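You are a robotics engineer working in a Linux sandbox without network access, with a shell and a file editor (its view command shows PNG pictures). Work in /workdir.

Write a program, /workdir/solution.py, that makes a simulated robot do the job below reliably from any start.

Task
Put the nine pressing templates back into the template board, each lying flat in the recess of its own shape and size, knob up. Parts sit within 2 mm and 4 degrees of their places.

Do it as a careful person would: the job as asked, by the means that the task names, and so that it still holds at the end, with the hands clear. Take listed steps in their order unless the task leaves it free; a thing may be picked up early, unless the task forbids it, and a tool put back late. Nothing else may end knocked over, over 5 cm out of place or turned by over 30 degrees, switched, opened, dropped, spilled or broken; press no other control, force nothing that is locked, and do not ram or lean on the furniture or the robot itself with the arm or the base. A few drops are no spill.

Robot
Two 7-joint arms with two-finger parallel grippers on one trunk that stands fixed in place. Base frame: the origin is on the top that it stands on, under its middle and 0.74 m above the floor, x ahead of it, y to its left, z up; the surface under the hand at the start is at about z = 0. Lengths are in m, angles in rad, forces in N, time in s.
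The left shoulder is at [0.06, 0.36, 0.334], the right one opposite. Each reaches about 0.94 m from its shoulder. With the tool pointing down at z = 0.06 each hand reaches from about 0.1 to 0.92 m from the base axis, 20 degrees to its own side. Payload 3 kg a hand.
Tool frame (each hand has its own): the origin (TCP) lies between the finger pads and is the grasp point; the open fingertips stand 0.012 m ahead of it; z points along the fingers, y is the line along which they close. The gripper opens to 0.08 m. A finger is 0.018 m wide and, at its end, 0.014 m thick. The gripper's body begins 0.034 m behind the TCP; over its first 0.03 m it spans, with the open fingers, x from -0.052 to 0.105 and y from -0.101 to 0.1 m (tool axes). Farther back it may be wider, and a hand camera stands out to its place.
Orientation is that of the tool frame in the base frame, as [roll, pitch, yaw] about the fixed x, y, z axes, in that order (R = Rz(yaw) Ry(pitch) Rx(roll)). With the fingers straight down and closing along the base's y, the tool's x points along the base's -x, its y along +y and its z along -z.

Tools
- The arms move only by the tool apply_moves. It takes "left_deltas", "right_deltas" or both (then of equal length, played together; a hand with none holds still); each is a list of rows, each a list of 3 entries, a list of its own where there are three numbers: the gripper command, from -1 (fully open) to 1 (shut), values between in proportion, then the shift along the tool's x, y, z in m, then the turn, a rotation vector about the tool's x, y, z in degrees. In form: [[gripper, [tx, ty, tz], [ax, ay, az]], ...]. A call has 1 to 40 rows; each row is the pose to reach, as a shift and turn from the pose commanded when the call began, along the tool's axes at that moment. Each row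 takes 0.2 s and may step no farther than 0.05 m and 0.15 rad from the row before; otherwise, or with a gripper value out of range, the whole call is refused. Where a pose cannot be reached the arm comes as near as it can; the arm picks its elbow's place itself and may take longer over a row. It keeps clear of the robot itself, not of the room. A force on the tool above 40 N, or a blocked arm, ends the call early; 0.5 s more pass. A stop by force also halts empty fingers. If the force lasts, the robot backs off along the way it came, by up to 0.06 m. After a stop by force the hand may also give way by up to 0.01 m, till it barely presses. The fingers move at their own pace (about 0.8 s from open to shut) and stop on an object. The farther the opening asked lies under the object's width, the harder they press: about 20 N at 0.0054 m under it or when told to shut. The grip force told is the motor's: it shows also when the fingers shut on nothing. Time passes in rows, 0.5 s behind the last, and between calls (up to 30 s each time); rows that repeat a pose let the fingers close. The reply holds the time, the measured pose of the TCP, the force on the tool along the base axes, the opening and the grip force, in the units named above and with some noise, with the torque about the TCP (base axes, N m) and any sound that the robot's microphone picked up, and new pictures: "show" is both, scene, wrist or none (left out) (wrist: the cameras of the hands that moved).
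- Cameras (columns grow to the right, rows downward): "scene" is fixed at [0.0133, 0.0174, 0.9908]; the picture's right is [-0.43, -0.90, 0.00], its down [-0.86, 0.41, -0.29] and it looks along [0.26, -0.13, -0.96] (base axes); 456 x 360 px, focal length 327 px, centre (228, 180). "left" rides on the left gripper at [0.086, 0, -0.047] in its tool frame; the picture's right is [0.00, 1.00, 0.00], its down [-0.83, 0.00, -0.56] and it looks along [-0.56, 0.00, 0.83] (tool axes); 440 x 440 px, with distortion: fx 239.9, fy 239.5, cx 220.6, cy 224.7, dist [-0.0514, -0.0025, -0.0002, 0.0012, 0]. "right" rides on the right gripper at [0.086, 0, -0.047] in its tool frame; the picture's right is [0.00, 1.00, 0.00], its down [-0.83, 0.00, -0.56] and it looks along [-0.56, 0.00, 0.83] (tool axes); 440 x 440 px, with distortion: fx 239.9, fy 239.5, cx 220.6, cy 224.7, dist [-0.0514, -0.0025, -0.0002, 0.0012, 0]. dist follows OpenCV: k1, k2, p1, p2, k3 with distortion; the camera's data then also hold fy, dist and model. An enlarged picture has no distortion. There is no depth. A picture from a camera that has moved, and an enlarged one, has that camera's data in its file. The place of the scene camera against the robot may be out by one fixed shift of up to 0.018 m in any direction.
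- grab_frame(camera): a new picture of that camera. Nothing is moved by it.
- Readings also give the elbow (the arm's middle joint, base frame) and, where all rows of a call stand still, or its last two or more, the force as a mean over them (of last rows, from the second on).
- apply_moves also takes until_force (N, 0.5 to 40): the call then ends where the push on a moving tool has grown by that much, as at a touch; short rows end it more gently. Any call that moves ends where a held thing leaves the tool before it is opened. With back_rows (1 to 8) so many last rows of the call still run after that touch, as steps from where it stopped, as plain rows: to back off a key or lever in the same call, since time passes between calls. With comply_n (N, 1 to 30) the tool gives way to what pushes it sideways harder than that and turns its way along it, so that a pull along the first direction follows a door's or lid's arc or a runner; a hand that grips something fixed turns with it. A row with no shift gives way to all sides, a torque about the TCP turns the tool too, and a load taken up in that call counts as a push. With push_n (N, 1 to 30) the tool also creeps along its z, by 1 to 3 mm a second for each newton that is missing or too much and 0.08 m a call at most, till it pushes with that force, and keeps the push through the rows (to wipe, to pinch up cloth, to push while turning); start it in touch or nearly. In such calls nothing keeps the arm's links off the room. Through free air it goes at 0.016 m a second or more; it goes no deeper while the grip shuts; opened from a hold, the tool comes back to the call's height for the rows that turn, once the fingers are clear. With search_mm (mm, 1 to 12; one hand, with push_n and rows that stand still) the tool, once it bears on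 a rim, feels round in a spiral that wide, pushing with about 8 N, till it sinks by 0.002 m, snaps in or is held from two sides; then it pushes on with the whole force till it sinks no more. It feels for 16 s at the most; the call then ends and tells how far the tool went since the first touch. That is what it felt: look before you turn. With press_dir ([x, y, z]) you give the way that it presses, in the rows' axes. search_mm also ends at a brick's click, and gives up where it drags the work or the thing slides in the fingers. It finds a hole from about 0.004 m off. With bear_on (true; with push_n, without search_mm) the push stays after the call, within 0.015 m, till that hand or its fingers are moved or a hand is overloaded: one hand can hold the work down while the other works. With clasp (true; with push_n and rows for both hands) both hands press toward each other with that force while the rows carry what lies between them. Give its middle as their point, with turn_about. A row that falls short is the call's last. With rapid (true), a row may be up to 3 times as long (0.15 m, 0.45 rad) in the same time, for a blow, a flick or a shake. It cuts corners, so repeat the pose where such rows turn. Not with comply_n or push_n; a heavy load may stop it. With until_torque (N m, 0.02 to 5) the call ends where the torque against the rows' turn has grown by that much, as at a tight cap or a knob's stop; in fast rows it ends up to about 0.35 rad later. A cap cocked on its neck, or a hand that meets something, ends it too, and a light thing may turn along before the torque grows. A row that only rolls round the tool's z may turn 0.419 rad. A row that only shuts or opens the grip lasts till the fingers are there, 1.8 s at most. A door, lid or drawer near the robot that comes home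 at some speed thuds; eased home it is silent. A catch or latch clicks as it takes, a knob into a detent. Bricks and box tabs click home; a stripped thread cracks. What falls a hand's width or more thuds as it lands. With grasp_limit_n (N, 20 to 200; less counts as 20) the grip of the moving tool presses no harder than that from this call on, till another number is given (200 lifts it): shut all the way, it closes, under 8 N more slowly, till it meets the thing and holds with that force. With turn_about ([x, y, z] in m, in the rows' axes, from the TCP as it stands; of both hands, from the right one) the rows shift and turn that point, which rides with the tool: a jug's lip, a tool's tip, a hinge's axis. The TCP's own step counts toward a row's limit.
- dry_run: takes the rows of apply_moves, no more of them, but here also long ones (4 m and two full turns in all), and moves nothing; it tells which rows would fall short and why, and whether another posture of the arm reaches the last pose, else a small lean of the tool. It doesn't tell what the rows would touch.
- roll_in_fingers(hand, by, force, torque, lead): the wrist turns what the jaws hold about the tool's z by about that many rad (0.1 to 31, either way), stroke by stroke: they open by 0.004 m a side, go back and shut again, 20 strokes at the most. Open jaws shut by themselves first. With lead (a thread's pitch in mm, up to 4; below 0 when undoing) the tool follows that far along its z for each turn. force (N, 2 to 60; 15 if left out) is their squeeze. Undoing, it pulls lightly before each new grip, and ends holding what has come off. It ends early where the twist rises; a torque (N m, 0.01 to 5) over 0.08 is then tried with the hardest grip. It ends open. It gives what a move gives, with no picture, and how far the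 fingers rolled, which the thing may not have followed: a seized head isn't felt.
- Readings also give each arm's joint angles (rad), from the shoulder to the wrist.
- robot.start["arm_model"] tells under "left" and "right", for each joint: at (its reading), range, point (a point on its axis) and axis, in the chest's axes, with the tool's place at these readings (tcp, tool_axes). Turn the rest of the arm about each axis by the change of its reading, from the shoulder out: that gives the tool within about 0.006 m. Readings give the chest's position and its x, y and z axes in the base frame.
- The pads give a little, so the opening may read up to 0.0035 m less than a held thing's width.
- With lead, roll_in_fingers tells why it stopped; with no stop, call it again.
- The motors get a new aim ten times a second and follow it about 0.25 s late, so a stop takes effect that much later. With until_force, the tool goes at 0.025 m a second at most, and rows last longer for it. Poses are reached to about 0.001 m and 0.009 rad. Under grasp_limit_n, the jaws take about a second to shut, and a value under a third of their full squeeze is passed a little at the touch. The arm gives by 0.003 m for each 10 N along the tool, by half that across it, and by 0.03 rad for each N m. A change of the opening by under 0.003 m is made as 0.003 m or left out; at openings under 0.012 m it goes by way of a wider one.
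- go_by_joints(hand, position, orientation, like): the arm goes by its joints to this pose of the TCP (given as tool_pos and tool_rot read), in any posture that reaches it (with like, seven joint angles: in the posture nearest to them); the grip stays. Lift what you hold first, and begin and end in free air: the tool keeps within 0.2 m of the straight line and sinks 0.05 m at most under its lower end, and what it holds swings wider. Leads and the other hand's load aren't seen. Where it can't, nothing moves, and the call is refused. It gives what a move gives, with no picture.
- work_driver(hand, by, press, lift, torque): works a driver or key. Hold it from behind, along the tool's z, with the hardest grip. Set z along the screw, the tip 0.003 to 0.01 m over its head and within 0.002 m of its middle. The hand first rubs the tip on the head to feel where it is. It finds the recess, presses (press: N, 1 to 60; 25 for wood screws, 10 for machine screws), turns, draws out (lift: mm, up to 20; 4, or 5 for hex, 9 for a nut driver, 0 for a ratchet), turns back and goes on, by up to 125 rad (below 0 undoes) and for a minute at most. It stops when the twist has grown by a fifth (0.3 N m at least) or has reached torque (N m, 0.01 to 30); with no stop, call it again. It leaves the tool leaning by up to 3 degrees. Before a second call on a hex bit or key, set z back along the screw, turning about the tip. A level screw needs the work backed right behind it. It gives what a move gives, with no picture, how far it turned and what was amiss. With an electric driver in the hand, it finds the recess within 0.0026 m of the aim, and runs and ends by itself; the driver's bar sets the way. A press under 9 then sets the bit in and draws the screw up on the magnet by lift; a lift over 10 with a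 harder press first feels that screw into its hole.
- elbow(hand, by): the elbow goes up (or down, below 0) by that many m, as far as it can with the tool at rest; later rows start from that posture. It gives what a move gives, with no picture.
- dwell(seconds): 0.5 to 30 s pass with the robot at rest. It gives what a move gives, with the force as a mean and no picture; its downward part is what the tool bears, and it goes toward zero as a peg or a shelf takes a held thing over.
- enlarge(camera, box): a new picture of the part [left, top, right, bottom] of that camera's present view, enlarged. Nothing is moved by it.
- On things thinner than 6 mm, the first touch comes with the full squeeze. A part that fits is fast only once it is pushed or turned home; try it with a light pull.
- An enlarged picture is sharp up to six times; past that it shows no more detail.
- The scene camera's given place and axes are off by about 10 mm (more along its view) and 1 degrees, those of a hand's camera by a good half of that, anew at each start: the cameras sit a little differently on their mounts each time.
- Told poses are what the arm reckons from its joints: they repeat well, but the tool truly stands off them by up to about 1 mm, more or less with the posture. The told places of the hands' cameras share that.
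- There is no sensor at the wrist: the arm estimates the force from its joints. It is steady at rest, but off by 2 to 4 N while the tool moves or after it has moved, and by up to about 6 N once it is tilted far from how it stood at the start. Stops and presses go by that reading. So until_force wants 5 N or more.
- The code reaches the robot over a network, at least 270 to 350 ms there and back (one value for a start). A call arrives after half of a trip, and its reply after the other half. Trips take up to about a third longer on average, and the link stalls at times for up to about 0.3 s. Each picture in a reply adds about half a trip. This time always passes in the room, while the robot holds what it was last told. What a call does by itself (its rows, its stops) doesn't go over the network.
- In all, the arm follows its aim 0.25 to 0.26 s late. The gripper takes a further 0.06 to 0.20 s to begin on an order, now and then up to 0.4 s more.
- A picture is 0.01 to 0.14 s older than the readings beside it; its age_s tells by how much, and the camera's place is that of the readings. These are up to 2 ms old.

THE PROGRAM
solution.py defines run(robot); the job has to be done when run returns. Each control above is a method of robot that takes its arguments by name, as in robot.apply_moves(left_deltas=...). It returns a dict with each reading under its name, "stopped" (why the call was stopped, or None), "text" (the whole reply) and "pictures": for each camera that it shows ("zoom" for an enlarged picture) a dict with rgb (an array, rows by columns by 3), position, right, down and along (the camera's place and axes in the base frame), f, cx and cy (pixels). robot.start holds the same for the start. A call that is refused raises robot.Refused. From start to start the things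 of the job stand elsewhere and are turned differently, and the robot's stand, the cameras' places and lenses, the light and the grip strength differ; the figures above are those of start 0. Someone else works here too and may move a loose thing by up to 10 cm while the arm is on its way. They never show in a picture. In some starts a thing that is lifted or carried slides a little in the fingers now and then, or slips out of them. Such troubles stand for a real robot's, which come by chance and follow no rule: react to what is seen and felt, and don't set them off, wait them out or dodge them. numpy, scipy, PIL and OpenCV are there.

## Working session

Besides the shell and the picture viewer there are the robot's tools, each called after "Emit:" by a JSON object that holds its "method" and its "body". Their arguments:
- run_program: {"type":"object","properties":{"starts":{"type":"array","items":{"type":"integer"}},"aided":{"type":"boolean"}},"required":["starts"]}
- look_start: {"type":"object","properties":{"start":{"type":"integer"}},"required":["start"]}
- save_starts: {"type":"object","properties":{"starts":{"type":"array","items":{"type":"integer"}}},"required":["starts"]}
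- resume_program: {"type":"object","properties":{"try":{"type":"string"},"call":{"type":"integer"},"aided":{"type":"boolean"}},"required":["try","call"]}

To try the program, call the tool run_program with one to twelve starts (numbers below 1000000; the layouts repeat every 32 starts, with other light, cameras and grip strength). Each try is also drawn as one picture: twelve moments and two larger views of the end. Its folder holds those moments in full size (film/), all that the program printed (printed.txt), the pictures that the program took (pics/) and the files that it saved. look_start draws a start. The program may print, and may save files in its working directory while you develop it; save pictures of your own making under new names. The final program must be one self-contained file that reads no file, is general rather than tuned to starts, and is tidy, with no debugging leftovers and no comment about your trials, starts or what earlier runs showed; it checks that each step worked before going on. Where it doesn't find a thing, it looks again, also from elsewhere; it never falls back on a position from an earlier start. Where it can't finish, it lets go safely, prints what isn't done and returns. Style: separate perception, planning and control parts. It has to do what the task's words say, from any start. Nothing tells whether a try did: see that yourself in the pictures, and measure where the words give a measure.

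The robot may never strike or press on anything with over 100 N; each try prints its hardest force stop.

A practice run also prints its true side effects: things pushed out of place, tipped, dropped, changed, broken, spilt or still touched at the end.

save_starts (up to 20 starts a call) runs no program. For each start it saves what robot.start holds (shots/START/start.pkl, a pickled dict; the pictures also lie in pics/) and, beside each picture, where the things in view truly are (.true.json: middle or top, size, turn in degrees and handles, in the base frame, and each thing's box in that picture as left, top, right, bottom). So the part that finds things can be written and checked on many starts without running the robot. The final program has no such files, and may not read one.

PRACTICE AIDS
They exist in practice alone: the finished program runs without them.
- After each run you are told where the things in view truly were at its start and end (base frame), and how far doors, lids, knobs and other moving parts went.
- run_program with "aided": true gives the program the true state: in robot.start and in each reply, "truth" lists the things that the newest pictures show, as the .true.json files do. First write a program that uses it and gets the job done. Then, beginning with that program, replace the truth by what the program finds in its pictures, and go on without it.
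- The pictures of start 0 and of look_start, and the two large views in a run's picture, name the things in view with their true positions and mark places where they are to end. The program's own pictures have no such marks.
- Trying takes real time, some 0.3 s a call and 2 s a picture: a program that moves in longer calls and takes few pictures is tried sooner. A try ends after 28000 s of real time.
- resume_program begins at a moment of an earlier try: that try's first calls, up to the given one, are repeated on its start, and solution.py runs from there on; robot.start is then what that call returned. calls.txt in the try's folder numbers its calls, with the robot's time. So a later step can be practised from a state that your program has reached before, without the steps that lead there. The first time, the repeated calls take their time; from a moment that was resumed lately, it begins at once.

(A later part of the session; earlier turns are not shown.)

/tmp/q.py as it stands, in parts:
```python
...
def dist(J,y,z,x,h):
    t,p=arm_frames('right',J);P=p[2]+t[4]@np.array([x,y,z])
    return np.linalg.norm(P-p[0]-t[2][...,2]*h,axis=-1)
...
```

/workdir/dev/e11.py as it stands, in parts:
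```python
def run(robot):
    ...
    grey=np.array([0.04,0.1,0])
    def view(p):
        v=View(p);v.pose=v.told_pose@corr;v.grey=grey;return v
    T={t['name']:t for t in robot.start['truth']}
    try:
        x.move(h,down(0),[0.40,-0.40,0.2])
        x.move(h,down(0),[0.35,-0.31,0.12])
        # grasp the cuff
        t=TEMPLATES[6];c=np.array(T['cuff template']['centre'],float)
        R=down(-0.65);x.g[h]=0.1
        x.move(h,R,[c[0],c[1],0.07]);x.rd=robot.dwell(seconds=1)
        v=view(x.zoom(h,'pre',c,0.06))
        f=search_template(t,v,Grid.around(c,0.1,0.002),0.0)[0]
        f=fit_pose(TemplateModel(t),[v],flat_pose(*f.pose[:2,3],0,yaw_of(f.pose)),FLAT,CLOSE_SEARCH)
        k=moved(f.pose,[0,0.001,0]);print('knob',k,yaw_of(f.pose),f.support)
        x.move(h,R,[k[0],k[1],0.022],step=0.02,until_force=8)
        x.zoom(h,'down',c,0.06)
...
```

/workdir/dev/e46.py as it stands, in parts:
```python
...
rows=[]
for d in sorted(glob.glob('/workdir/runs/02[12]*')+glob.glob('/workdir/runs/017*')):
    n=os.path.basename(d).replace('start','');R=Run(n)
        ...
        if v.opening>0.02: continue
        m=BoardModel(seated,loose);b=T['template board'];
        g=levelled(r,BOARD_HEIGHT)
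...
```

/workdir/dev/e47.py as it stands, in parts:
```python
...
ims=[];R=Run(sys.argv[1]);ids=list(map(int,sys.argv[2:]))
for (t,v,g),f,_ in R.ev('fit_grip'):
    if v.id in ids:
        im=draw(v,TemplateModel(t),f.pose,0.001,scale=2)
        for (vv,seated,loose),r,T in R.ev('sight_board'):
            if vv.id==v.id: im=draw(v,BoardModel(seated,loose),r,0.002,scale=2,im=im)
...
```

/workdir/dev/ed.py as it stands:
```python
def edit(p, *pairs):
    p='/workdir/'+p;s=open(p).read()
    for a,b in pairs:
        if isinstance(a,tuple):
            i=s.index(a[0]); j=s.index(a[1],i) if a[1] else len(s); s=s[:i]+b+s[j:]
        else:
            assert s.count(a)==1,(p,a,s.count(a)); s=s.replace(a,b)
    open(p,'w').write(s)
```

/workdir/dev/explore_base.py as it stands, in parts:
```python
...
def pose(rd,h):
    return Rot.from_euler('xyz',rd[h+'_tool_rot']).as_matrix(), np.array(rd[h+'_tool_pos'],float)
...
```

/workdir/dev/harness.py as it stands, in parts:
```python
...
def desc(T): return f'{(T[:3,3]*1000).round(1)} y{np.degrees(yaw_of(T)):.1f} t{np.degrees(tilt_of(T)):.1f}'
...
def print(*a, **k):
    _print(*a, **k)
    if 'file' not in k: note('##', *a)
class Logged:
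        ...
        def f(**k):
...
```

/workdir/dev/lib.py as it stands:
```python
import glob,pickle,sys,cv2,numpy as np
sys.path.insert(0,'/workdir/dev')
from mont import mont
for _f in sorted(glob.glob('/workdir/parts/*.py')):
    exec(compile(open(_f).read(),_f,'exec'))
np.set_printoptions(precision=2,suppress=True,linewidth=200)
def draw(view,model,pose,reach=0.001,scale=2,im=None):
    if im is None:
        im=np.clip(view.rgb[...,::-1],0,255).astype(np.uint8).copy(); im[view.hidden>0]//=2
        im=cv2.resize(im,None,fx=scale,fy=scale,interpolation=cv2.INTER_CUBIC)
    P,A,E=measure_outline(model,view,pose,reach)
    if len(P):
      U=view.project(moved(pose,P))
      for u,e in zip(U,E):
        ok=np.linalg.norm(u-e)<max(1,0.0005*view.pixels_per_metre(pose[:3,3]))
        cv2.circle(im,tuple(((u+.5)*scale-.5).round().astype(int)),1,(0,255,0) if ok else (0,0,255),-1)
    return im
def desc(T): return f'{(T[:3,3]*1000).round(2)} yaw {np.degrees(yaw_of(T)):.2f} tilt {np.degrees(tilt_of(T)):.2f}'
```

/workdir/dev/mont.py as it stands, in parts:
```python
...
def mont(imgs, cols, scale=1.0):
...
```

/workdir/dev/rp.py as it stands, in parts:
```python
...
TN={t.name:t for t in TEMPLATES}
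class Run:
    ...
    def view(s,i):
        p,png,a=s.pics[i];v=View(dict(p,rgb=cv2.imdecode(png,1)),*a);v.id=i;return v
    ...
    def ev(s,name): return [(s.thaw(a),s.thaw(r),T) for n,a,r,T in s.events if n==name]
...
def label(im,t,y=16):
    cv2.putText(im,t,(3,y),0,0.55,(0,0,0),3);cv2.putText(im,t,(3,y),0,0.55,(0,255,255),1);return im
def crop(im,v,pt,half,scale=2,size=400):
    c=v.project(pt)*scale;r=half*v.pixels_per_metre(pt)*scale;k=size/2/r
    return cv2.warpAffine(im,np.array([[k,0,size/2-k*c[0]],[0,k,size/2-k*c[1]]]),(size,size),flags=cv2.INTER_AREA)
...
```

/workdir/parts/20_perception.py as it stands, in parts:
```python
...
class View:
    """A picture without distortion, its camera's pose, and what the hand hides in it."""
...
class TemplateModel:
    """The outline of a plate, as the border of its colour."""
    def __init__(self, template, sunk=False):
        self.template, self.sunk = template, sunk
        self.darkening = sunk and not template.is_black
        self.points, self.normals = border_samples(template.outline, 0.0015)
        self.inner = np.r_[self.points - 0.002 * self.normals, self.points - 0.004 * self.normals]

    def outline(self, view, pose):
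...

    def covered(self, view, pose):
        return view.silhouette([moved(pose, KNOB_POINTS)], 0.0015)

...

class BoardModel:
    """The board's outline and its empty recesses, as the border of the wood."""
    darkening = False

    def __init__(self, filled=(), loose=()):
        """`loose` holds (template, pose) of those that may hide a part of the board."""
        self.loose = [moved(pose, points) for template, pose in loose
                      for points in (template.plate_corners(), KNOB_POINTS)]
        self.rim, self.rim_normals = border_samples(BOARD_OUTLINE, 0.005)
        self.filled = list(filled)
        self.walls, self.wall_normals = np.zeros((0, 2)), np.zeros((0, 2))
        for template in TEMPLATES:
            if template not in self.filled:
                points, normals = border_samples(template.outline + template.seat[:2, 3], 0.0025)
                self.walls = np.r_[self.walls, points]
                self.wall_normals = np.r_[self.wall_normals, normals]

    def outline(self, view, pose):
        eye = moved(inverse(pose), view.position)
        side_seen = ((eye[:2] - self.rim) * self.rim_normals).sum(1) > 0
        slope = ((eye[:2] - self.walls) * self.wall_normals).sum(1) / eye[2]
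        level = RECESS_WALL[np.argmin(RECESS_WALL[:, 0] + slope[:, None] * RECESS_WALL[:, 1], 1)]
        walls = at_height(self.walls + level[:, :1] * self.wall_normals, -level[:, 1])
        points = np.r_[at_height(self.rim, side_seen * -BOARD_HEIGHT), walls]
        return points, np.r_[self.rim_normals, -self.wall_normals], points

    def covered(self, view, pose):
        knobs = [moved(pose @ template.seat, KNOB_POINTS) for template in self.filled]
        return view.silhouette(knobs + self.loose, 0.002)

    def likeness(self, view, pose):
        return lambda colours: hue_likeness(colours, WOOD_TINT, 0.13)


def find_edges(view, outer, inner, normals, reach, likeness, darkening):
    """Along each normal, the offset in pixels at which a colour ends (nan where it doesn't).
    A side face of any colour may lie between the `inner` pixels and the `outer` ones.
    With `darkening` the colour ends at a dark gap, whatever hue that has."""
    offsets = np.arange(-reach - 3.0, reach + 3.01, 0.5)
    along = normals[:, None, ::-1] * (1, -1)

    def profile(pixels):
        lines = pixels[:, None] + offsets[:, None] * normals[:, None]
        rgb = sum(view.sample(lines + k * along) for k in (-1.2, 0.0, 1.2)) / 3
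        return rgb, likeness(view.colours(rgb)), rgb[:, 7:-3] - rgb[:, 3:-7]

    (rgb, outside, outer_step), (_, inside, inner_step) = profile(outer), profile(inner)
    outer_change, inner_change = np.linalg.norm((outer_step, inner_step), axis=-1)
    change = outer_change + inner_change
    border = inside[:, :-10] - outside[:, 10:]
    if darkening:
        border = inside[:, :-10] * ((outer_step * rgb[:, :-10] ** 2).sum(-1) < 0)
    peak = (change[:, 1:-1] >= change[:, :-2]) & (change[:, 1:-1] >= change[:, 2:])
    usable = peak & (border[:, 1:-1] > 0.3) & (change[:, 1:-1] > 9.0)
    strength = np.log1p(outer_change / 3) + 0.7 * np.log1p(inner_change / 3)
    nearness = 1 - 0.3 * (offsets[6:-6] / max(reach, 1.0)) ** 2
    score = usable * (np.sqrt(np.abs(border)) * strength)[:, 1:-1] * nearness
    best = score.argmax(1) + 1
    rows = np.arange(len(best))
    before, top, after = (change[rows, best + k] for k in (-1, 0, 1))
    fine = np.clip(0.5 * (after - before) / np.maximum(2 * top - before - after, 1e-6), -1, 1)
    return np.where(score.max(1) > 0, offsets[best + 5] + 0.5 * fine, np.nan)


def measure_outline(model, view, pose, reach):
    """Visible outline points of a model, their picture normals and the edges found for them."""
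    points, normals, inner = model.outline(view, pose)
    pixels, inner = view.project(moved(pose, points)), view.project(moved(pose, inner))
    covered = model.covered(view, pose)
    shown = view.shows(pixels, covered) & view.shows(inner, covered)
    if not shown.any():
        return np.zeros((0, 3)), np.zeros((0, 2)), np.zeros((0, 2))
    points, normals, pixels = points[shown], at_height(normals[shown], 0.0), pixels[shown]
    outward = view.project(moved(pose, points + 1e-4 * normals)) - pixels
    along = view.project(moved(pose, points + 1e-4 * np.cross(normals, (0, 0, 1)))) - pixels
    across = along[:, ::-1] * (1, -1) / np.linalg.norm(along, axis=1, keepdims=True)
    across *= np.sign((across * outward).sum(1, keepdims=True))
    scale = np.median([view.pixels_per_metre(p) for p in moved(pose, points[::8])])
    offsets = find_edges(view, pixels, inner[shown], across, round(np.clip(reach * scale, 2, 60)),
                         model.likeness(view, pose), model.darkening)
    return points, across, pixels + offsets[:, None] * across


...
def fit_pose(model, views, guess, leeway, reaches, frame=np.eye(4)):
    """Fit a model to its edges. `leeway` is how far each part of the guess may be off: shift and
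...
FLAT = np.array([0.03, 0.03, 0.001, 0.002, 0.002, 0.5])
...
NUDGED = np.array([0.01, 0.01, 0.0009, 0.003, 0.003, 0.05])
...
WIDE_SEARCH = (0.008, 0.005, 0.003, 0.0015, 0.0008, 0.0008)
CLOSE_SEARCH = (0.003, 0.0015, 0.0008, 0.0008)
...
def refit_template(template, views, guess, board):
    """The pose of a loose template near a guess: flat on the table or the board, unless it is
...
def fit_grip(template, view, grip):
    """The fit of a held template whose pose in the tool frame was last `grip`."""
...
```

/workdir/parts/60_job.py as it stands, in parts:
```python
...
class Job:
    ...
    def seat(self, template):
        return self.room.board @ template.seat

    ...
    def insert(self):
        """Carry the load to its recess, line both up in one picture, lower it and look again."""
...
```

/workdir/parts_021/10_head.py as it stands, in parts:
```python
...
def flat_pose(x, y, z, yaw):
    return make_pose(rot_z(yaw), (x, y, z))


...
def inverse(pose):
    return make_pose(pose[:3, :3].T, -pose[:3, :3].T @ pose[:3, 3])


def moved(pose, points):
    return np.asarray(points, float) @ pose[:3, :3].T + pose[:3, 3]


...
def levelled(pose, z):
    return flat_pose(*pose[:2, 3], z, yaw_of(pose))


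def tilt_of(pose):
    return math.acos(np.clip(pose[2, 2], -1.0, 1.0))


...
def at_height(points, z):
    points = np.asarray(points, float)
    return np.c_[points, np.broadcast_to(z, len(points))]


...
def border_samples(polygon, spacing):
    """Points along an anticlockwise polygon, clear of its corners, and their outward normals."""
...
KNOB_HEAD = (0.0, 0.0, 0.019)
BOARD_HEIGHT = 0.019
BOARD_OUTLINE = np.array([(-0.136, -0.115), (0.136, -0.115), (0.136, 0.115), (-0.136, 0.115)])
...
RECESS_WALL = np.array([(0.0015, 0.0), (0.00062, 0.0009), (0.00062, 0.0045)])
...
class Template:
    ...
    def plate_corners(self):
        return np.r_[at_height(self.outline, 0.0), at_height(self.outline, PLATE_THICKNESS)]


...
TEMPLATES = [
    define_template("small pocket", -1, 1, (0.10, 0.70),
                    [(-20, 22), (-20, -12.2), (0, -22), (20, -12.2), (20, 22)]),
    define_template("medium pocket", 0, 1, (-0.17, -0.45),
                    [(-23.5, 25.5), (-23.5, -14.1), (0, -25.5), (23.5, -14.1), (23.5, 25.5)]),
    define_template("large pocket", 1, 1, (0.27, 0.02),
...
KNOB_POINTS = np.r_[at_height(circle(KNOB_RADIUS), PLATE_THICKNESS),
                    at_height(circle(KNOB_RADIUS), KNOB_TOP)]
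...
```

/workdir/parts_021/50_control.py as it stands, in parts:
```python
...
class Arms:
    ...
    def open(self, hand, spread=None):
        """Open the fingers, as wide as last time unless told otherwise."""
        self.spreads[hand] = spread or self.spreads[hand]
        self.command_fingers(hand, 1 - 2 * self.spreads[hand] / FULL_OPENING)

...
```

View /workdir/view/a.png

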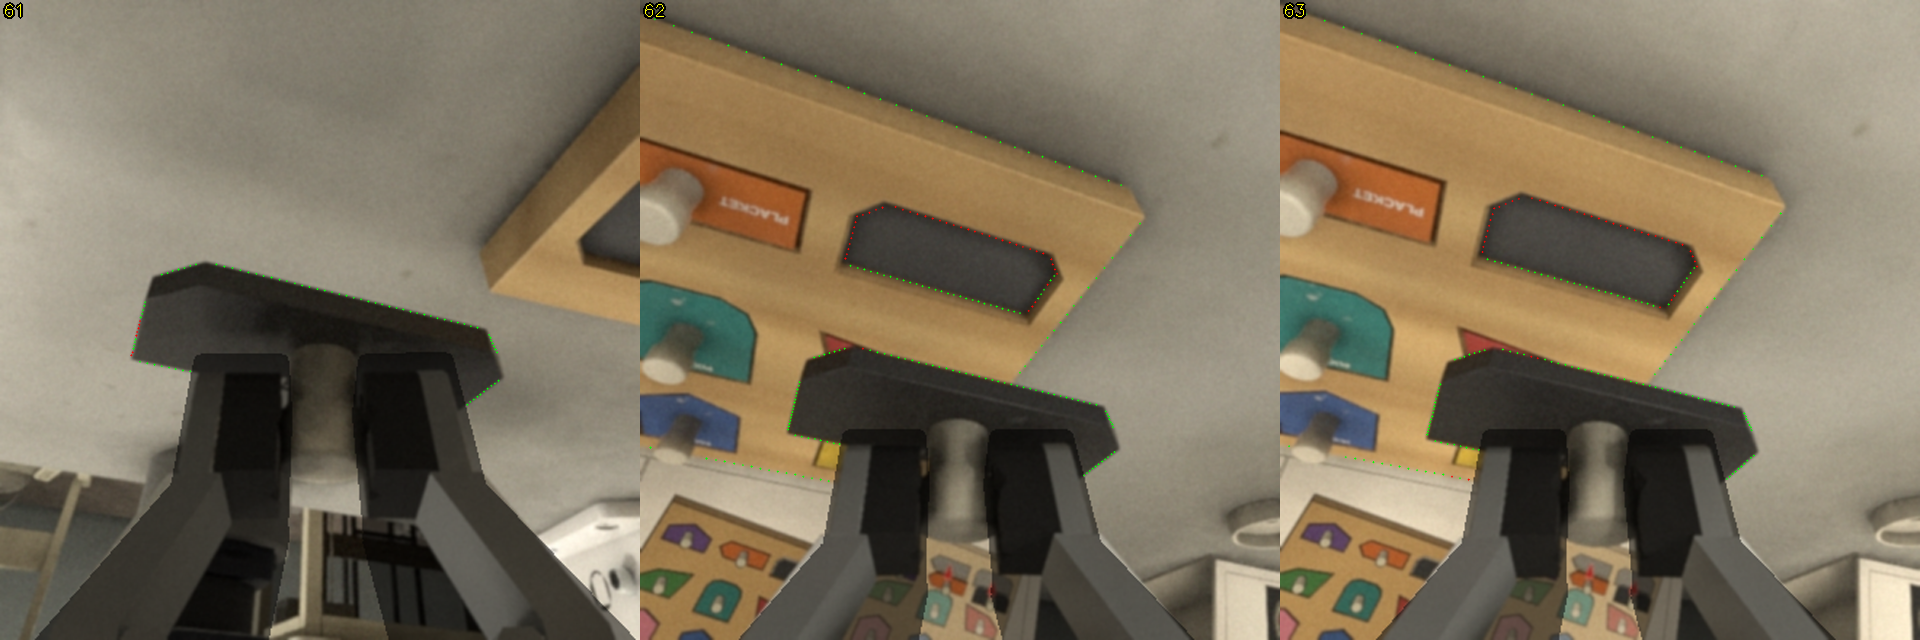

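```bash
cd /workdir/dev; cat > e48.py <<'EOF'
from rp import *
R=Run('23_18');ims=[]
for i in range(312,328):
    n,k,r=R.log[i]
    if n=='apply_moves' and 'until_force' in k: print(i,len(k['right_deltas']),k['right_deltas'][-1],r['text'][:700],'\n')
    elif n=='apply_moves': print(i,r['right_tool_pos'],r['right_force'])
t=TN['cuff'];m=TemplateModel(t)
for (tt,views,g,b),r,T in R.ev('refit_template'):
    if tt is t and views[0].id==60:
        v=views[0];f=fit_pose(m,[v],levelled(r.pose,0),FLAT,CLOSE_SEARCH);print(f.support,desc(f.pose))
        ims+= [label(crop(draw(v,m,p,0.001,scale=3),v,p[:3,3],0.05,scale=3,size=700),'60') for p in (r.pose,f.pose)]
cv2.imwrite('../view/a.png',mont(ims,2))
EOF
python3 e48.py
```

```text
312 [0.3204, -0.0755, 0.0441] [-2.3, 0.9, -1.5]
313 [0.3211, -0.076, 0.044] [-2.0, -0.1, -1.2]
314 [0.3213, -0.0759, 0.0439] [-2.5, 0.7, -0.8]
315 8 [1.0, [0.0009850148235717726, 0.0005373795702036388, 0.009873960308639945], [-0.07738294631666416, -0.3247516432735973, -0.15960431973493802]] time_s: 579.1
left_tool_pos: [0.3851, 0.558, 0.4434]
left_tool_rot: [3.141, 0.0, -2.595]
left_force: [0.3, -2.1, 0.0]
left_ft_torque: [-0.01, 0.1, -0.11]
left_gripper_width: 0.0376
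left_gripper_force: 0.0
left_joint angles: [-0.251, -0.585, -0.232, 2.334, -0.129, 1.384, 0.126]
left_elbow: [-0.0492, 0.352, 0.6418]
right_tool_pos: [0.3217, -0.0762, 0.0417]
right_tool_rot: [-3.099, 0.086, -2.756]
right_force: [-1.2, 0.3, -0.1]
right_ft_torque: [0.01, -0.08, 0.16]
right_gripper_width: 0.0147
right_gripper_force: 28.9
right_joint angles: [0.897, 0.274, -0.136, 2.744, -0.489, 0.073, 0.869]
right_elbow: [0.1711, -0.239, 0.616]
right joints allow a turn about the tool's z of: [2.443, -5.061]
chest p 

316 [0.315, -0.0758, 0.1052] [-0.6, 0.8, -1.2]
321 [0.3212, -0.0764, 0.0438] [-1.3, -0.3, -0.8]
322 [0.3214, -0.0752, 0.0437] [-0.9, 0.1, -1.2]
323 [0.3202, -0.076, 0.0445] [-1.2, 0.3, -1.1]
324 [0.3217, -0.0753, 0.044] [-1.2, -0.1, -0.2]
325 8 [1.0, [0.0012953732841055055, -1.045269050425901e-06, 0.009940200112695984], [0.055216624782606506, 0.16063708176822938, -0.006595339322873217]] time_s: 592.9
left_tool_pos: [0.3851, 0.558, 0.4434]
left_tool_rot: [3.141, 0.0, -2.595]
left_force: [-0.1, -1.9, -0.1]
left_ft_torque: [-0.02, 0.01, -0.07]
left_gripper_width: 0.0376
left_gripper_force: 0.1
left_joint angles: [-0.251, -0.585, -0.232, 2.334, -0.129, 1.384, 0.126]
left_elbow: [-0.0492, 0.352, 0.6418]
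right_tool_pos: [0.3215, -0.0763, 0.0419]
right_tool_rot: [-3.112, 0.046, -2.756]
right_force: [-1.5, 1.7, 0.2]
right_ft_torque: [-0.36, -0.21, -0.2]
right_gripper_width: 0.0145
right_gripper_force: 28.9
right_joint angles: [0.796, 0.269, -0.024, 2.738, -0.361, 0.11, 0.745]
right_elbow: [0.176, -0.245, 0.617]
right joints allow a turn about the tool's z of: [2.443, -5.061]
chest  

326 [0.3215, -0.0763, 0.0418] [-1.5, 2.4, -0.3]
327 [0.3184, -0.0755, 0.1067] [-0.5, -0.3, -1.2]
0.6608695652173913 [301.07  39.62   1.8 ] yaw 90.03 tilt 0.02
```

View /workdir/view/a.png

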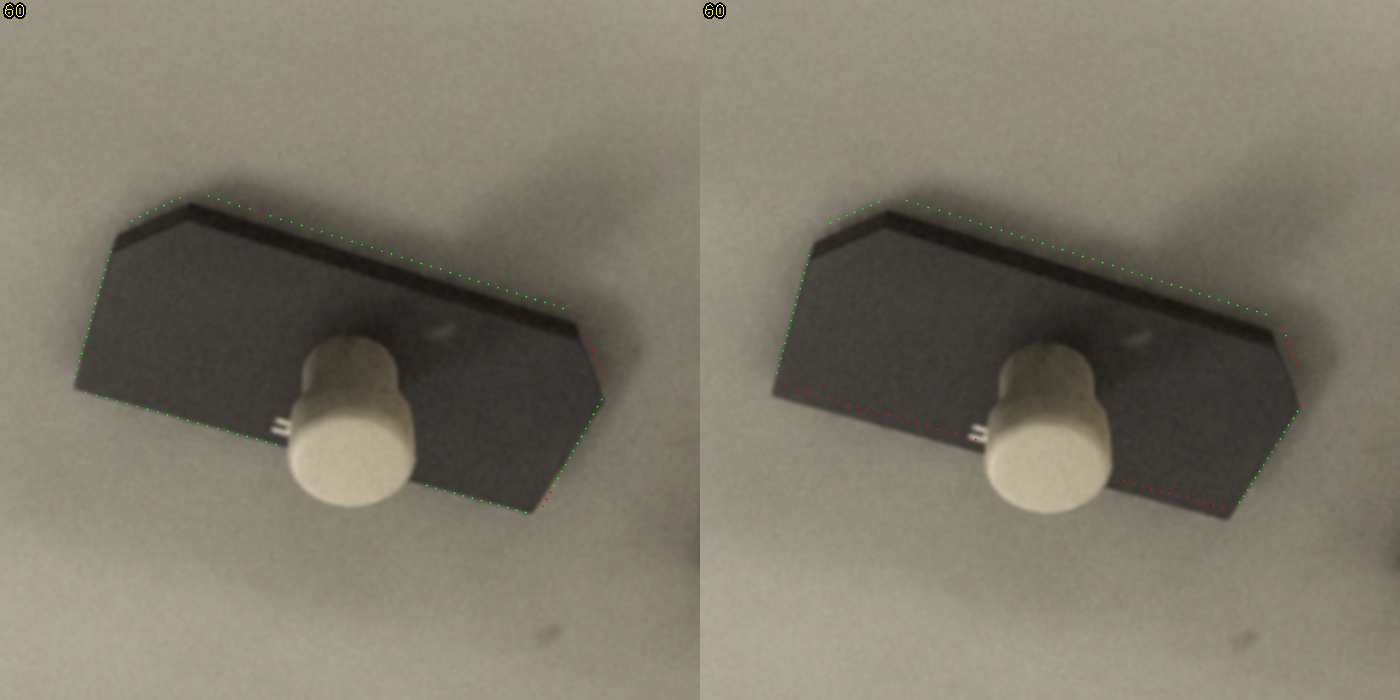

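```bash
cd /workdir/dev; cat > e49.py <<'EOF'
# collect events once
from rp import *
import os
out={'refit':[], 'grip':[], 'board':[], 'seated':[]}
for d in sorted(glob.glob('/workdir/runs/02[123]*')+glob.glob('/workdir/runs/017*')):
    n=os.path.basename(d).replace('start','');R=Run(n)
    def pack(x): return (R.pics[x[1]],)+x[2:]+(x[1],)
    for name,a,r,T in R.events:
        if name=='refit_template' and a[0][1]=='cuff': out['refit'].append((n,[pack(v) for v in a[1]],a[2],a[3],T.get('cuff template')))
        if name=='fit_grip' and a[0][1]=='cuff': out['grip'].append((n,pack(a[1]),a[2]))
        if name=='sight_board': out['board'].append((n,pack(a[0]),a[1],a[2],r,T.get('template board')))
pickle.dump(out,open('/tmp/ev.pkl','wb'));print({k:len(v) for k,v in out.items()})
EOF
python3 e49.py; ls -la /tmp/ev.pkl
cat > ev.py <<'EOF'
from rp import *
EV=pickle.load(open('/tmp/ev.pkl','rb'))
def unpack(x):
    (p,png,a),pose,grey,hid,i=x;v=View(dict(p,rgb=cv2.imdecode(png,1)),*a);v.pose,v.grey,v.id=pose,grey,i
    v.hidden=np.unpackbits(hid)[:v.hidden.size].reshape(v.hidden.shape);return v
def th(x):
    if isinstance(x,tuple) and x and isinstance(x[0],str): return TN[x[1]]
    return [th(v) for v in x] if isinstance(x,(list,tuple)) else x
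EOF
cat > e50.py <<'EOF'
from ev import *
t=TN['cuff'];rows=[]
for n,vs,g,b,T in EV['refit']:
    if T is None or T.get('tilt',0)>1 or T['centre'][2]>0.013 or math.dist(g[:2,3],T['centre'][:2])>0.03: continue
    vs=[unpack(v) for v in vs];f=refit_template(t,vs,g,b)
    if f is None: print(n,vs[0].id,None);continue
    rows.append((f.support,*(f.pose[:2,3]-T['centre'][:2])*1000,f.pose[2,3]*1000,np.degrees(tilt_of(f.pose))))
    if f.support<0.88 or rows[-1][-1]>1: print(n,vs[0].id,len(vs),np.array(rows[-1]))
a=np.array(rows);print(len(a),a.mean(0),a.std(0))
rows=[]
for n,v,g in EV['grip']:
    v=unpack(v);f=fit_grip(t,v,g);G=inverse(v.tool)@f.pose;rows.append((f.support,moved(G,KNOB_HEAD)[1]*1000,np.degrees(G[1,2])))
    if f.support<0.75 or abs(rows[-1][2])>1:print(n,v.id,np.array(rows[-1]))
a=np.array(rows);print(len(a),a.mean(0),a.std(0))
EOF
python3 e50.py
```

```text
Traceback (most recent call last):
  File "/workdir/dev/e49.py", line 9, in <module>
    if name=='refit_template' and a[0][1]=='cuff': out['refit'].append((n,[pack(v) for v in a[1]],a[2],a[3],T.get('cuff template')))
                                                                                                       ~^^^
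IndexError: list index out of range
ls: cannot access '/tmp/ev.pkl': No such file or directory
Traceback (most recent call last):
  File "/workdir/dev/e50.py", line 1, in <module>
    from ev import *
  File "/workdir/dev/ev.py", line 2, in <module>
    EV=pickle.load(open('/tmp/ev.pkl','rb'))
                   ~~~~^^^^^^^^^^^^^^^^^^^^
FileNotFoundError: [Errno 2] No such file or directory: '/tmp/ev.pkl'
```

```bash
cd /workdir/dev; sed -i "s/+glob.glob('\/workdir\/runs\/017\*')//" e49.py; python3 e49.py; ls -la /tmp/ev.pkl; python3 e50.py
```

```text
{'refit': 67, 'grip': 45, 'board': 370, 'seated': 0}
-rw-r--r-- 1 agent agent 133610895 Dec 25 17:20 /tmp/ev.pkl
021_17 32 1 [ 0.98 -0.84  1.03  4.25  3.69]
021_17 44 1 [ 0.86 -0.23 -0.2   1.36  0.01]
021_25 59 1 [ 0.87 -0.31  2.77  6.71  0.79]
021_5 30 1 [ 0.81  3.75 -3.92  9.46  4.52]
021_5 31 1 [ 0.84  0.86 -0.3   1.76  0.02]
021_5 34 None
021_5 34 4 [ 0.64 -0.04 -0.65  1.38  0.02]
021_5 38 1 [ 0.77 -0.17 -1.27  1.66  0.  ]
021_5 39 1 [ 0.73  0.05 -1.23  1.32  0.  ]
022_18 60 None
022_18 61 None
022_18 63 1 [ 0.87 -0.09 -1.38  2.19  0.  ]
022_18 63 4 [ 0.79 -0.26 -1.42  1.81  0.02]
022_18 67 None
022_18 68 None
022_18 70 4 [ 0.78 -0.31 -1.51  1.96  0.02]
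022_18 74 None
022_18 75 None
022_18 77 4 [ 0.8  -0.14 -0.62  1.66  0.04]
022_18 81 None
022_18 82 None
022_18 84 4 [ 0.78 -0.1  -0.59  1.49  0.05]
022_18 88 None
022_18 89 1 [ 0.58 22.41 -1.73 15.52  2.01]
022_18 90 1 [ 0.9   2.19 -0.07  3.42  6.89]
022_18 91 1 [0.84 2.82 0.18 3.69 6.82]
022_18 92 1 [0.93 0.82 0.17 1.69 8.31]
022_23 30 1 [ 0.83 -0.42 -0.49  0.62  0.  ]
022_23 31 1 [ 0.88 -0.29 -0.34  0.48  0.01]
022_26 26 1 [ 0.8  -0.96  2.17  3.63  4.2 ]
022_26 27 1 [ 0.85 -0.26 -0.05  1.03  0.01]
022_9 42 1 [ 0.77  0.23 -0.39  1.4   0.01]
022_9 43 1 [ 0.85  0.24 -0.28  0.94  0.01]
023_18 60 1 [0.9  0.83 0.66 1.91 6.28]
023_22 59 4 [ 0.69 -0.02 -0.5   0.8   0.02]
023_27 61 4 [ 0.69 -0.58 -0.69  0.57  0.01]
023_3 49 1 [ 0.83 -0.01 -0.85  1.19  0.01]
023_3 54 1 [ 0.85  0.98 -0.42  1.05  0.  ]
023_3 54 4 [ 0.87  0.74 -0.36  1.26  0.01]
023_3 59 1 [ 0.82  0.07 -0.51  0.98  0.  ]
023_3 59 4 [ 0.81 -0.03 -0.49  1.14  0.03]
47 [ 0.86  0.64 -0.44  2.11  0.94] [0.1  3.32 1.   2.53 2.15]
021_17 33 [ 1.   -0.42 -2.65]
021_17 45 [ 0.71 -0.77  0.  ]
021_25 60 [ 0.66 -0.11  0.57]
021_5 41 [ 0.63 -0.33  0.11]
022_18 93 [ 0.96 -0.65 -3.24]
022_18 94 [ 0.99 -0.13 -3.34]
022_23 32 [ 0.72 -0.34 -0.23]
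023_18 61 [ 0.92 -0.32 -2.15]
023_18 62 [ 0.99 -0.07 -2.29]
023_18 63 [ 0.98 -0.06 -1.76]
023_22 64 [ 0.54  0.56 -0.18]
023_28 28 [ 0.72 -0.44 -0.11]
023_3 51 [ 0.62 -0.75 -0.03]
023_3 52 [ 0.7  -1.07 -0.23]
45 [ 0.89 -0.22 -0.34] [0.12 0.41 0.94]
```

```bash
cd /workdir; cat > /tmp/e.py <<'EOF'
import sys; sys.path.insert(0,'dev')
from ed import edit
edit('parts/20_perception.py',
 ("        self.darkening = sunk and not template.is_black\n", "        self.shading = int(template.is_black) - int(sunk)\n"),
 ("    darkening = False\n", "    shading = 0\n"),
 ("likeness, darkening):", "likeness, shading):"),
 ("    With `darkening` the colour ends at a dark gap, whatever hue that has.", "    With a `shading` of -1 or 1 it also ends where the picture gets darker or lighter."),
 ("""    if darkening:
        border = inside[:, :-10] * ((outer_step * rgb[:, :-10] ** 2).sum(-1) < 0)
""", """    shaded = inside[:, :-10] * (shading * (outer_step * rgb[:, :-10] ** 2).sum(-1) > 0)
    border = shaded if shading < 0 else np.maximum(border, shaded)
"""),
 ("model.darkening)", "model.shading)"))
EOF
python3 /tmp/e.py; cd dev; python3 e50.py
```

```text
021_25 59 1 [ 0.82 -0.58 -0.21  1.39  0.01]
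021_5 34 1 [ 0.71  0.28 -2.93  1.07  0.  ]
021_5 39 1 [ 0.82  0.06 -1.23  1.32  0.  ]
022_18 60 None
022_18 61 None
022_18 67 None
022_18 68 None
022_18 74 None
022_18 75 None
022_18 81 None
022_18 82 None
022_18 88 None
022_18 89 None
022_23 30 1 [ 0.83 -0.42 -0.48  0.62  0.  ]
023_22 59 4 [ 0.86  0.33 -0.63  2.01  0.02]
023_27 61 4 [ 0.84 -0.53 -0.67  0.59  0.02]
47 [ 0.96 -0.04 -0.5   1.41  0.01] [0.07 0.4  0.64 0.54 0.01]
021_17 33 [ 1.   -0.41 -2.72]
021_17 45 [ 0.71 -0.77  0.  ]
021_25 60 [ 0.66 -0.36  0.08]
021_5 41 [ 0.63 -0.33  0.11]
022_18 93 [ 0.96 -0.65 -3.17]
022_18 94 [ 0.99 -0.13 -3.34]
022_23 32 [ 0.73 -0.33 -0.22]
023_18 61 [ 0.93 -0.32 -2.14]
023_18 62 [ 0.99 -0.07 -2.29]
023_18 63 [ 0.98 -0.06 -1.76]
023_22 64 [ 0.54  0.56 -0.18]
023_28 28 [ 0.72 -0.44 -0.11]
023_3 51 [ 0.62 -0.73 -0.  ]
023_3 52 [ 0.7  -1.07 -0.23]
45 [ 0.9  -0.22 -0.35] [0.12 0.41 0.93]
```

```bash
cd /workdir/dev; cat > e51.py <<'EOF'
from ev import *
class Rims(BoardModel):
    shading=-1
    def __init__(s,filled=(),loose=(),off=0.0015):
        super().__init__((),loose);s.filled=list(filled);s.off=off
    def outline(s,view,pose):
        p=at_height(s.walls+s.off*s.wall_normals,0.0);return p,-s.wall_normals,p
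if __name__=='__main__':
  rows=[];ims=[]
  for n,v,seated,loose,r,T in EV['board'][::3]:
    v=unpack(v);seated=th(seated);loose=th(loose);g=levelled(r,BOARD_HEIGHT);t=loose[-1][0]
    f=fit_pose(BoardModel(seated,loose),[v],g,NUDGED,WIDE_SEARCH[1:]);m=Rims(seated,loose)
    h=fit_pose(m,[v],g,NUDGED,WIDE_SEARCH[2:])
    d=(h.pose@t.seat-f.pose@t.seat)[:3,3]*1000
    e=[((p.pose@t.seat)[:2,3]-moved(flat_pose(*T['centre'][:2],0,np.radians(T['yaw'])),t.seat[:3,3])[:2])*1000 for p in (f,h)]
    rows.append((f.support,h.support,f.count,h.count,*d,f.pose[2,3]*1000-19,h.pose[2,3]*1000-19,np.linalg.norm(d[:2])))
    if h.support<0.7 or rows[-1][-1]>0.9:
        print(n,v.id,np.array(rows[-1]))
        if len(ims)<6: ims.append(label(cv2.resize(draw(v,m,h.pose,0.001,scale=2),(640,640)),f'{n} {v.id}'))
  a=np.array(rows);print(len(a),'\n',a.mean(0),'\n',a.std(0))
  cv2.imwrite('../view/a.png',mont(ims,3))
EOF
python3 e51.py | tail -30
```

```text
021_5 86 [  1.     0.8   44.   109.     0.67  -0.79  -1.    -0.    -0.93   1.04]
022_18 36 [  0.99   0.88 106.    78.    -1.45   0.1    0.49   0.66   1.02   1.46]
022_18 95 [  1.     0.87  79.   135.    -2.06  -0.15   0.86  -0.69   0.25   2.06]
022_26 25 [  0.99   0.71 133.    56.    -2.22   0.01   1.66  -0.25   1.16   2.22]
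022_29 73 [  1.     0.97  52.   139.     0.44  -1.16   0.71   0.04   0.69   1.24]
022_8 54 [  1.     0.88  39.   105.     0.9    0.09  -0.29  -0.    -0.3    0.9 ]
023_16 51 [  0.72   1.    76.   180.     0.9   -0.33   0.2    0.03   0.27   0.95]
023_16 63 [  1.     0.98  41.   184.     0.42   2.9    0.5   -0.     0.49   2.93]
023_16 66 [  1.     1.    37.   125.     1.01   0.63   0.13  -0.01   0.11   1.19]
023_18 53 [  0.98   0.91 113.   166.     0.89   0.45  -0.17  -0.22  -0.31   1.  ]
023_18 64 [  0.96   0.97 109.   211.    -1.44  -0.36   0.99   0.13   1.03   1.48]
023_27 57 [  0.95   0.86 104.   169.     1.05   0.62  -0.72   0.36  -0.24   1.22]
023_27 72 [  0.72   0.98 228.   311.    -0.77   0.68   1.37   0.11   1.21   1.03]
023_27 93 [  0.74   0.93 103.   292.    -0.26   0.95   1.19  -0.09   0.95   0.99]
023_4 63 [  1.     0.9   44.   122.     0.58   0.9   -0.13  -0.    -0.08   1.07]
124 
 [  0.9    0.92 127.14 169.88  -0.07   0.1    0.62   0.21   0.78   0.55] 
 [ 0.1   0.06 71.86 65.46  0.51  0.44  0.43  0.31  0.48  0.41]
```

View /workdir/view/a.png

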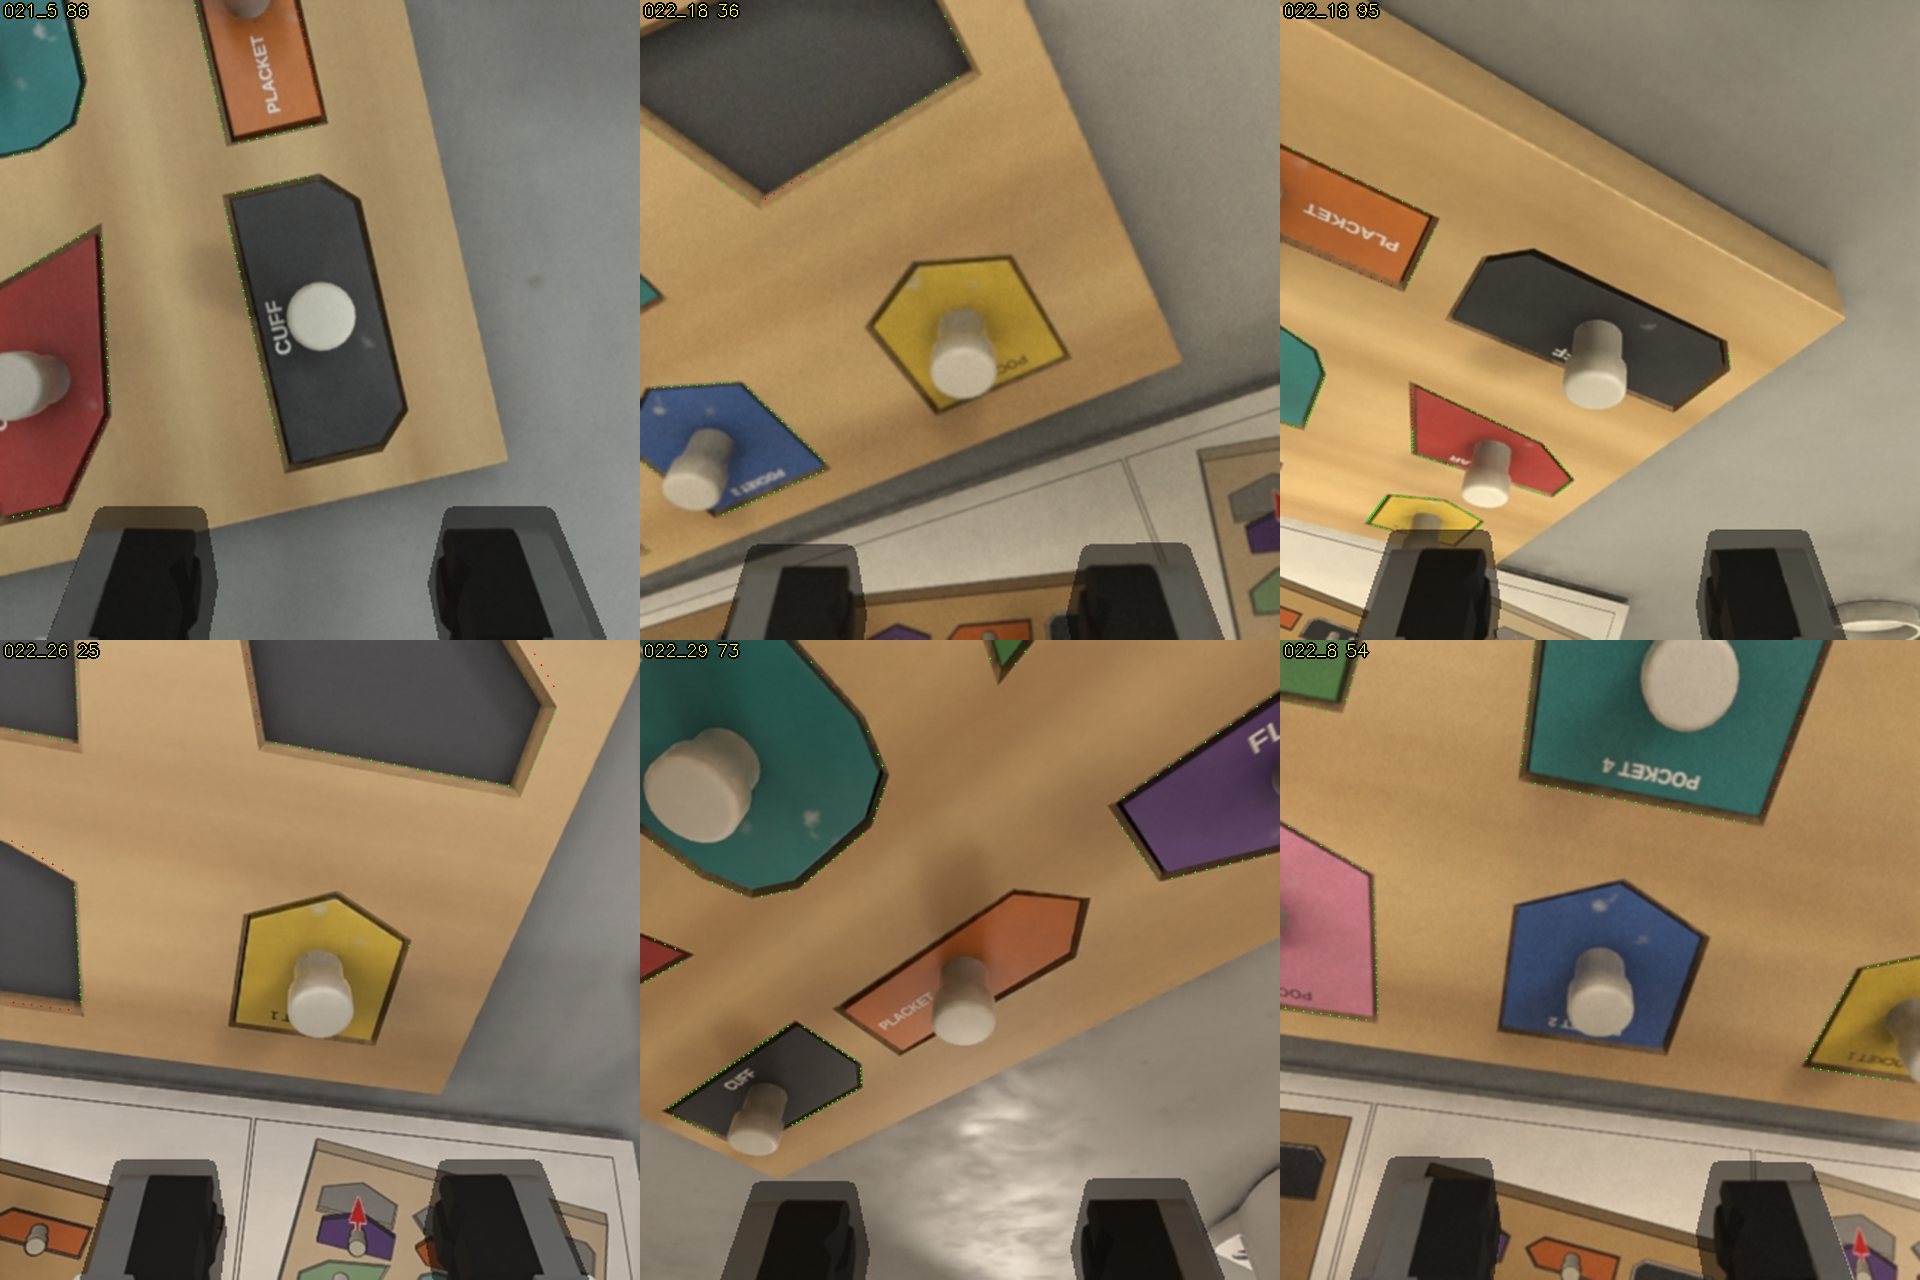

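```bash
cd /workdir; cat > /tmp/e.py <<'EOF'
import sys; sys.path.insert(0,'dev')
from ed import edit
edit('parts/20_perception.py',
 ("        self.shading = int(template.is_black) - int(sunk)\n        self.points, self.normals = border_samples(template.outline, 0.0015)\n",
  "        self.points, self.normals = border_samples(template.outline, 0.0015)\n        self.shading = np.full(len(self.points), int(template.is_black) - int(sunk))\n"),
 (("class BoardModel:", "    def covered(self, view, pose):\n        knobs"),
 '''class BoardModel:
    """The board's outline and its recesses, as the border of the wood. An empty recess shows as
    felt, a filled one as a dark line round its template."""

    def __init__(self, filled=(), loose=()):
        """`loose` holds (template, pose) of those that may hide a part of the board."""
        self.filled = list(filled)
        self.loose = [moved(pose, points) for template, pose in loose
                      for points in (template.plate_corners(), KNOB_POINTS)]
        self.rim, self.rim_normals = border_samples(BOARD_OUTLINE, 0.005)
        walls, normals = zip(*(border_samples(template.outline + template.seat[:2, 3], 0.0025)
                               for template in TEMPLATES))
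        self.walls, self.wall_normals = np.concatenate(walls), np.concatenate(normals)
        self.dark = np.repeat([other in self.filled for other in TEMPLATES], list(map(len, walls)))
        self.shading = np.r_[np.zeros(len(self.rim)), -1 * self.dark]

    def outline(self, view, pose):
        eye = moved(inverse(pose), view.position)
        side_seen = ((eye[:2] - self.rim) * self.rim_normals).sum(1) > 0
        slope = ((eye[:2] - self.walls) * self.wall_normals).sum(1) / eye[2]
        innermost = np.argmin(RECESS_WALL[:, 0] + slope[:, None] * RECESS_WALL[:, 1], 1)
        level = RECESS_WALL[np.where(self.dark, 0, innermost)]
        walls = at_height(self.walls + level[:, :1] * self.wall_normals, -level[:, 1])
        points = np.r_[at_height(self.rim, side_seen * -BOARD_HEIGHT), walls]
        return points, np.r_[self.rim_normals, -self.wall_normals], points

'''),
 ("    With a `shading` of -1 or 1 it also ends where the picture gets darker or lighter.",
  "    Where `shading` is -1 it ends as the picture gets darker; where 1, also as it gets lighter."),
 ("""    shaded = inside[:, :-10] * (shading * (outer_step * rgb[:, :-10] ** 2).sum(-1) > 0)
    border = shaded if shading < 0 else np.maximum(border, shaded)
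""", """    shaded = inside[:, :-10] * (shading[:, None] * (outer_step * rgb[:, :-10] ** 2).sum(-1) > 0)
    border = np.where(shading[:, None] < 0, shaded, np.maximum(border, shaded))
"""),
 ("model.shading)", "model.shading[shown])"))
EOF
python3 /tmp/e.py; cd dev; cat > e52.py <<'EOF'
from ev import *
rows=[]
for n,v,seated,loose,r,T in EV['board']:
    v=unpack(v);seated=th(seated);loose=th(loose);g=levelled(r,BOARD_HEIGHT);t=loose[-1][0]
    if v.opening>0.02: continue
    h=fit_pose(BoardModel(seated,loose),[v],g,NUDGED,WIDE_SEARCH[1:])
    d=(h.pose@t.seat-r@t.seat)[:3,3]*1000
    rows.append((len(seated),h.support,h.count,*d,h.pose[2,3]*1000-19,np.linalg.norm(d[:2])))
    if h.support<0.7 or rows[-1][-1]>0.6 or (n,v.id) in (('022_9',63),('023_18',62),('022_8',57),('023_3',39),('023_3',52)): print(n,v.id,t.name,np.array(rows[-1]))
a=np.array(rows);print(len(a),'\n',a.mean(0),'\n',a.std(0))
for k in range(0,9,2): s=a[(a[:,0]>=k)&(a[:,0]<k+2)];print(k,s.mean(0),s.std(0)[6])
EOF
python3 e52.py
```

```text
021_17 114 small pocket [  7.     0.86 201.     0.93  -0.08  -0.5    0.5    0.94]
021_25 57 round pocket [  4.     0.79 233.    -0.62   1.06  -0.76  -0.12   1.23]
021_5 73 large pocket [  7.     0.85 164.     0.89   0.32  -0.     0.61   0.95]
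021_5 81 round pocket [  8.     0.83 251.    -0.13  -1.1   -0.13   0.76   1.11]
022_23 64 small pocket [  8.     0.83 165.     1.04   0.98  -1.21  -0.57   1.42]
022_26 42 large pocket [  4.     0.91 182.     0.8    0.19  -0.02  -0.05   0.82]
022_29 52 large pocket [  4.     0.84 162.     0.89   0.14  -0.2    0.43   0.9 ]
022_29 72 placket [  8.     0.96 304.    -0.7    0.56  -0.62   0.58   0.9 ]
022_8 46 large pocket [  5.     0.85 164.     0.98   0.06  -0.44   0.1    0.99]
022_8 53 medium pocket [  6.     0.93 248.     0.69   0.08  -0.35   0.05   0.7 ]
022_8 57 placket [  7.     0.89 261.    -0.23   0.34  -0.36   0.34   0.41]
022_8 63 red collar [  8.     0.82 208.     0.83   0.28  -0.5    0.38   0.88]
022_9 63 green collar [  8.     0.7  174.     1.5    1.05   3.04   0.72   1.83]
022_9 64 green collar [  8.     0.72 176.     0.91   0.71   2.08   0.84   1.15]
023_14 45 small pocket [  5.     0.9  185.     0.81  -0.05  -0.32  -0.2    0.81]
023_16 36 small pocket [  3.     0.77 221.    -0.11   0.68  -0.24   0.31   0.69]
023_16 47 red collar [  5.     0.81 204.     0.02   0.8   -0.46   0.01   0.8 ]
023_16 51 large pocket [  6.     0.8  180.     1.03   0.01  -0.15  -0.15   1.03]
023_16 59 cuff [  8.     0.86 289.     0.21   1.56   0.46   0.27   1.57]
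023_18 53 large pocket [  6.     0.87 203.     0.73   0.11   0.02   0.02   0.74]
023_18 62 cuff [  8.     0.84 235.    -1.81  -1.3    1.67   0.65   2.23]
023_18 63 cuff [  8.     0.85 235.    -1.79  -1.37   1.77   0.83   2.25]
023_22 47 large pocket [  5.     0.86 189.     1.04   0.06  -0.34   0.17   1.05]
023_27 57 large pocket [  4.     0.81 200.     0.85   0.09  -0.24   0.34   0.86]
023_27 93 red collar [  8.     0.74 279.    -0.48   0.75   0.79   0.56   0.89]
023_28 54 red collar [  5.     0.79 190.     1.12   0.49  -0.59   0.52   1.22]
023_28 68 small pocket [  7.     0.89 168.     1.32  -0.06  -0.47   0.4    1.32]
023_28 76 green collar [  8.     0.86 238.     0.9   -0.05  -0.44   0.29   0.9 ]
023_3 39 small pocket [  3.     0.86 203.     0.02  -0.01  -0.02   0.22   0.02]
023_3 52 cuff [  4.     0.79 147.    -0.01   0.01  -0.04   0.09   0.01]
023_4 55 large pocket [  7.     0.92 174.     0.8    0.05  -0.03   0.14   0.8 ]
023_4 59 red collar [  8.     0.82 180.     1.03   0.21  -0.43   0.25   1.05]
164 
 [  4.08   0.85 238.45   0.08   0.05   0.     0.35   0.31] 
 [ 2.6   0.06 53.64  0.42  0.31  0.42  0.35  0.43]
0 [  0.49   0.83 255.14  -0.01  -0.    -0.03   0.4    0.04] 0.36381296538801067
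2 [  2.54   0.87 225.03  -0.03   0.01  -0.02   0.35   0.15] 0.33186682413171587
4 [  4.5    0.84 225.89   0.16   0.07  -0.12   0.3    0.35] 0.24569223094925174
6 [  6.51   0.87 243.97   0.19   0.07  -0.04   0.34   0.37] 0.3779225134601797
8 [  8.     0.86 246.62   0.06   0.12   0.36   0.39   0.88] 0.40386464381217385
```

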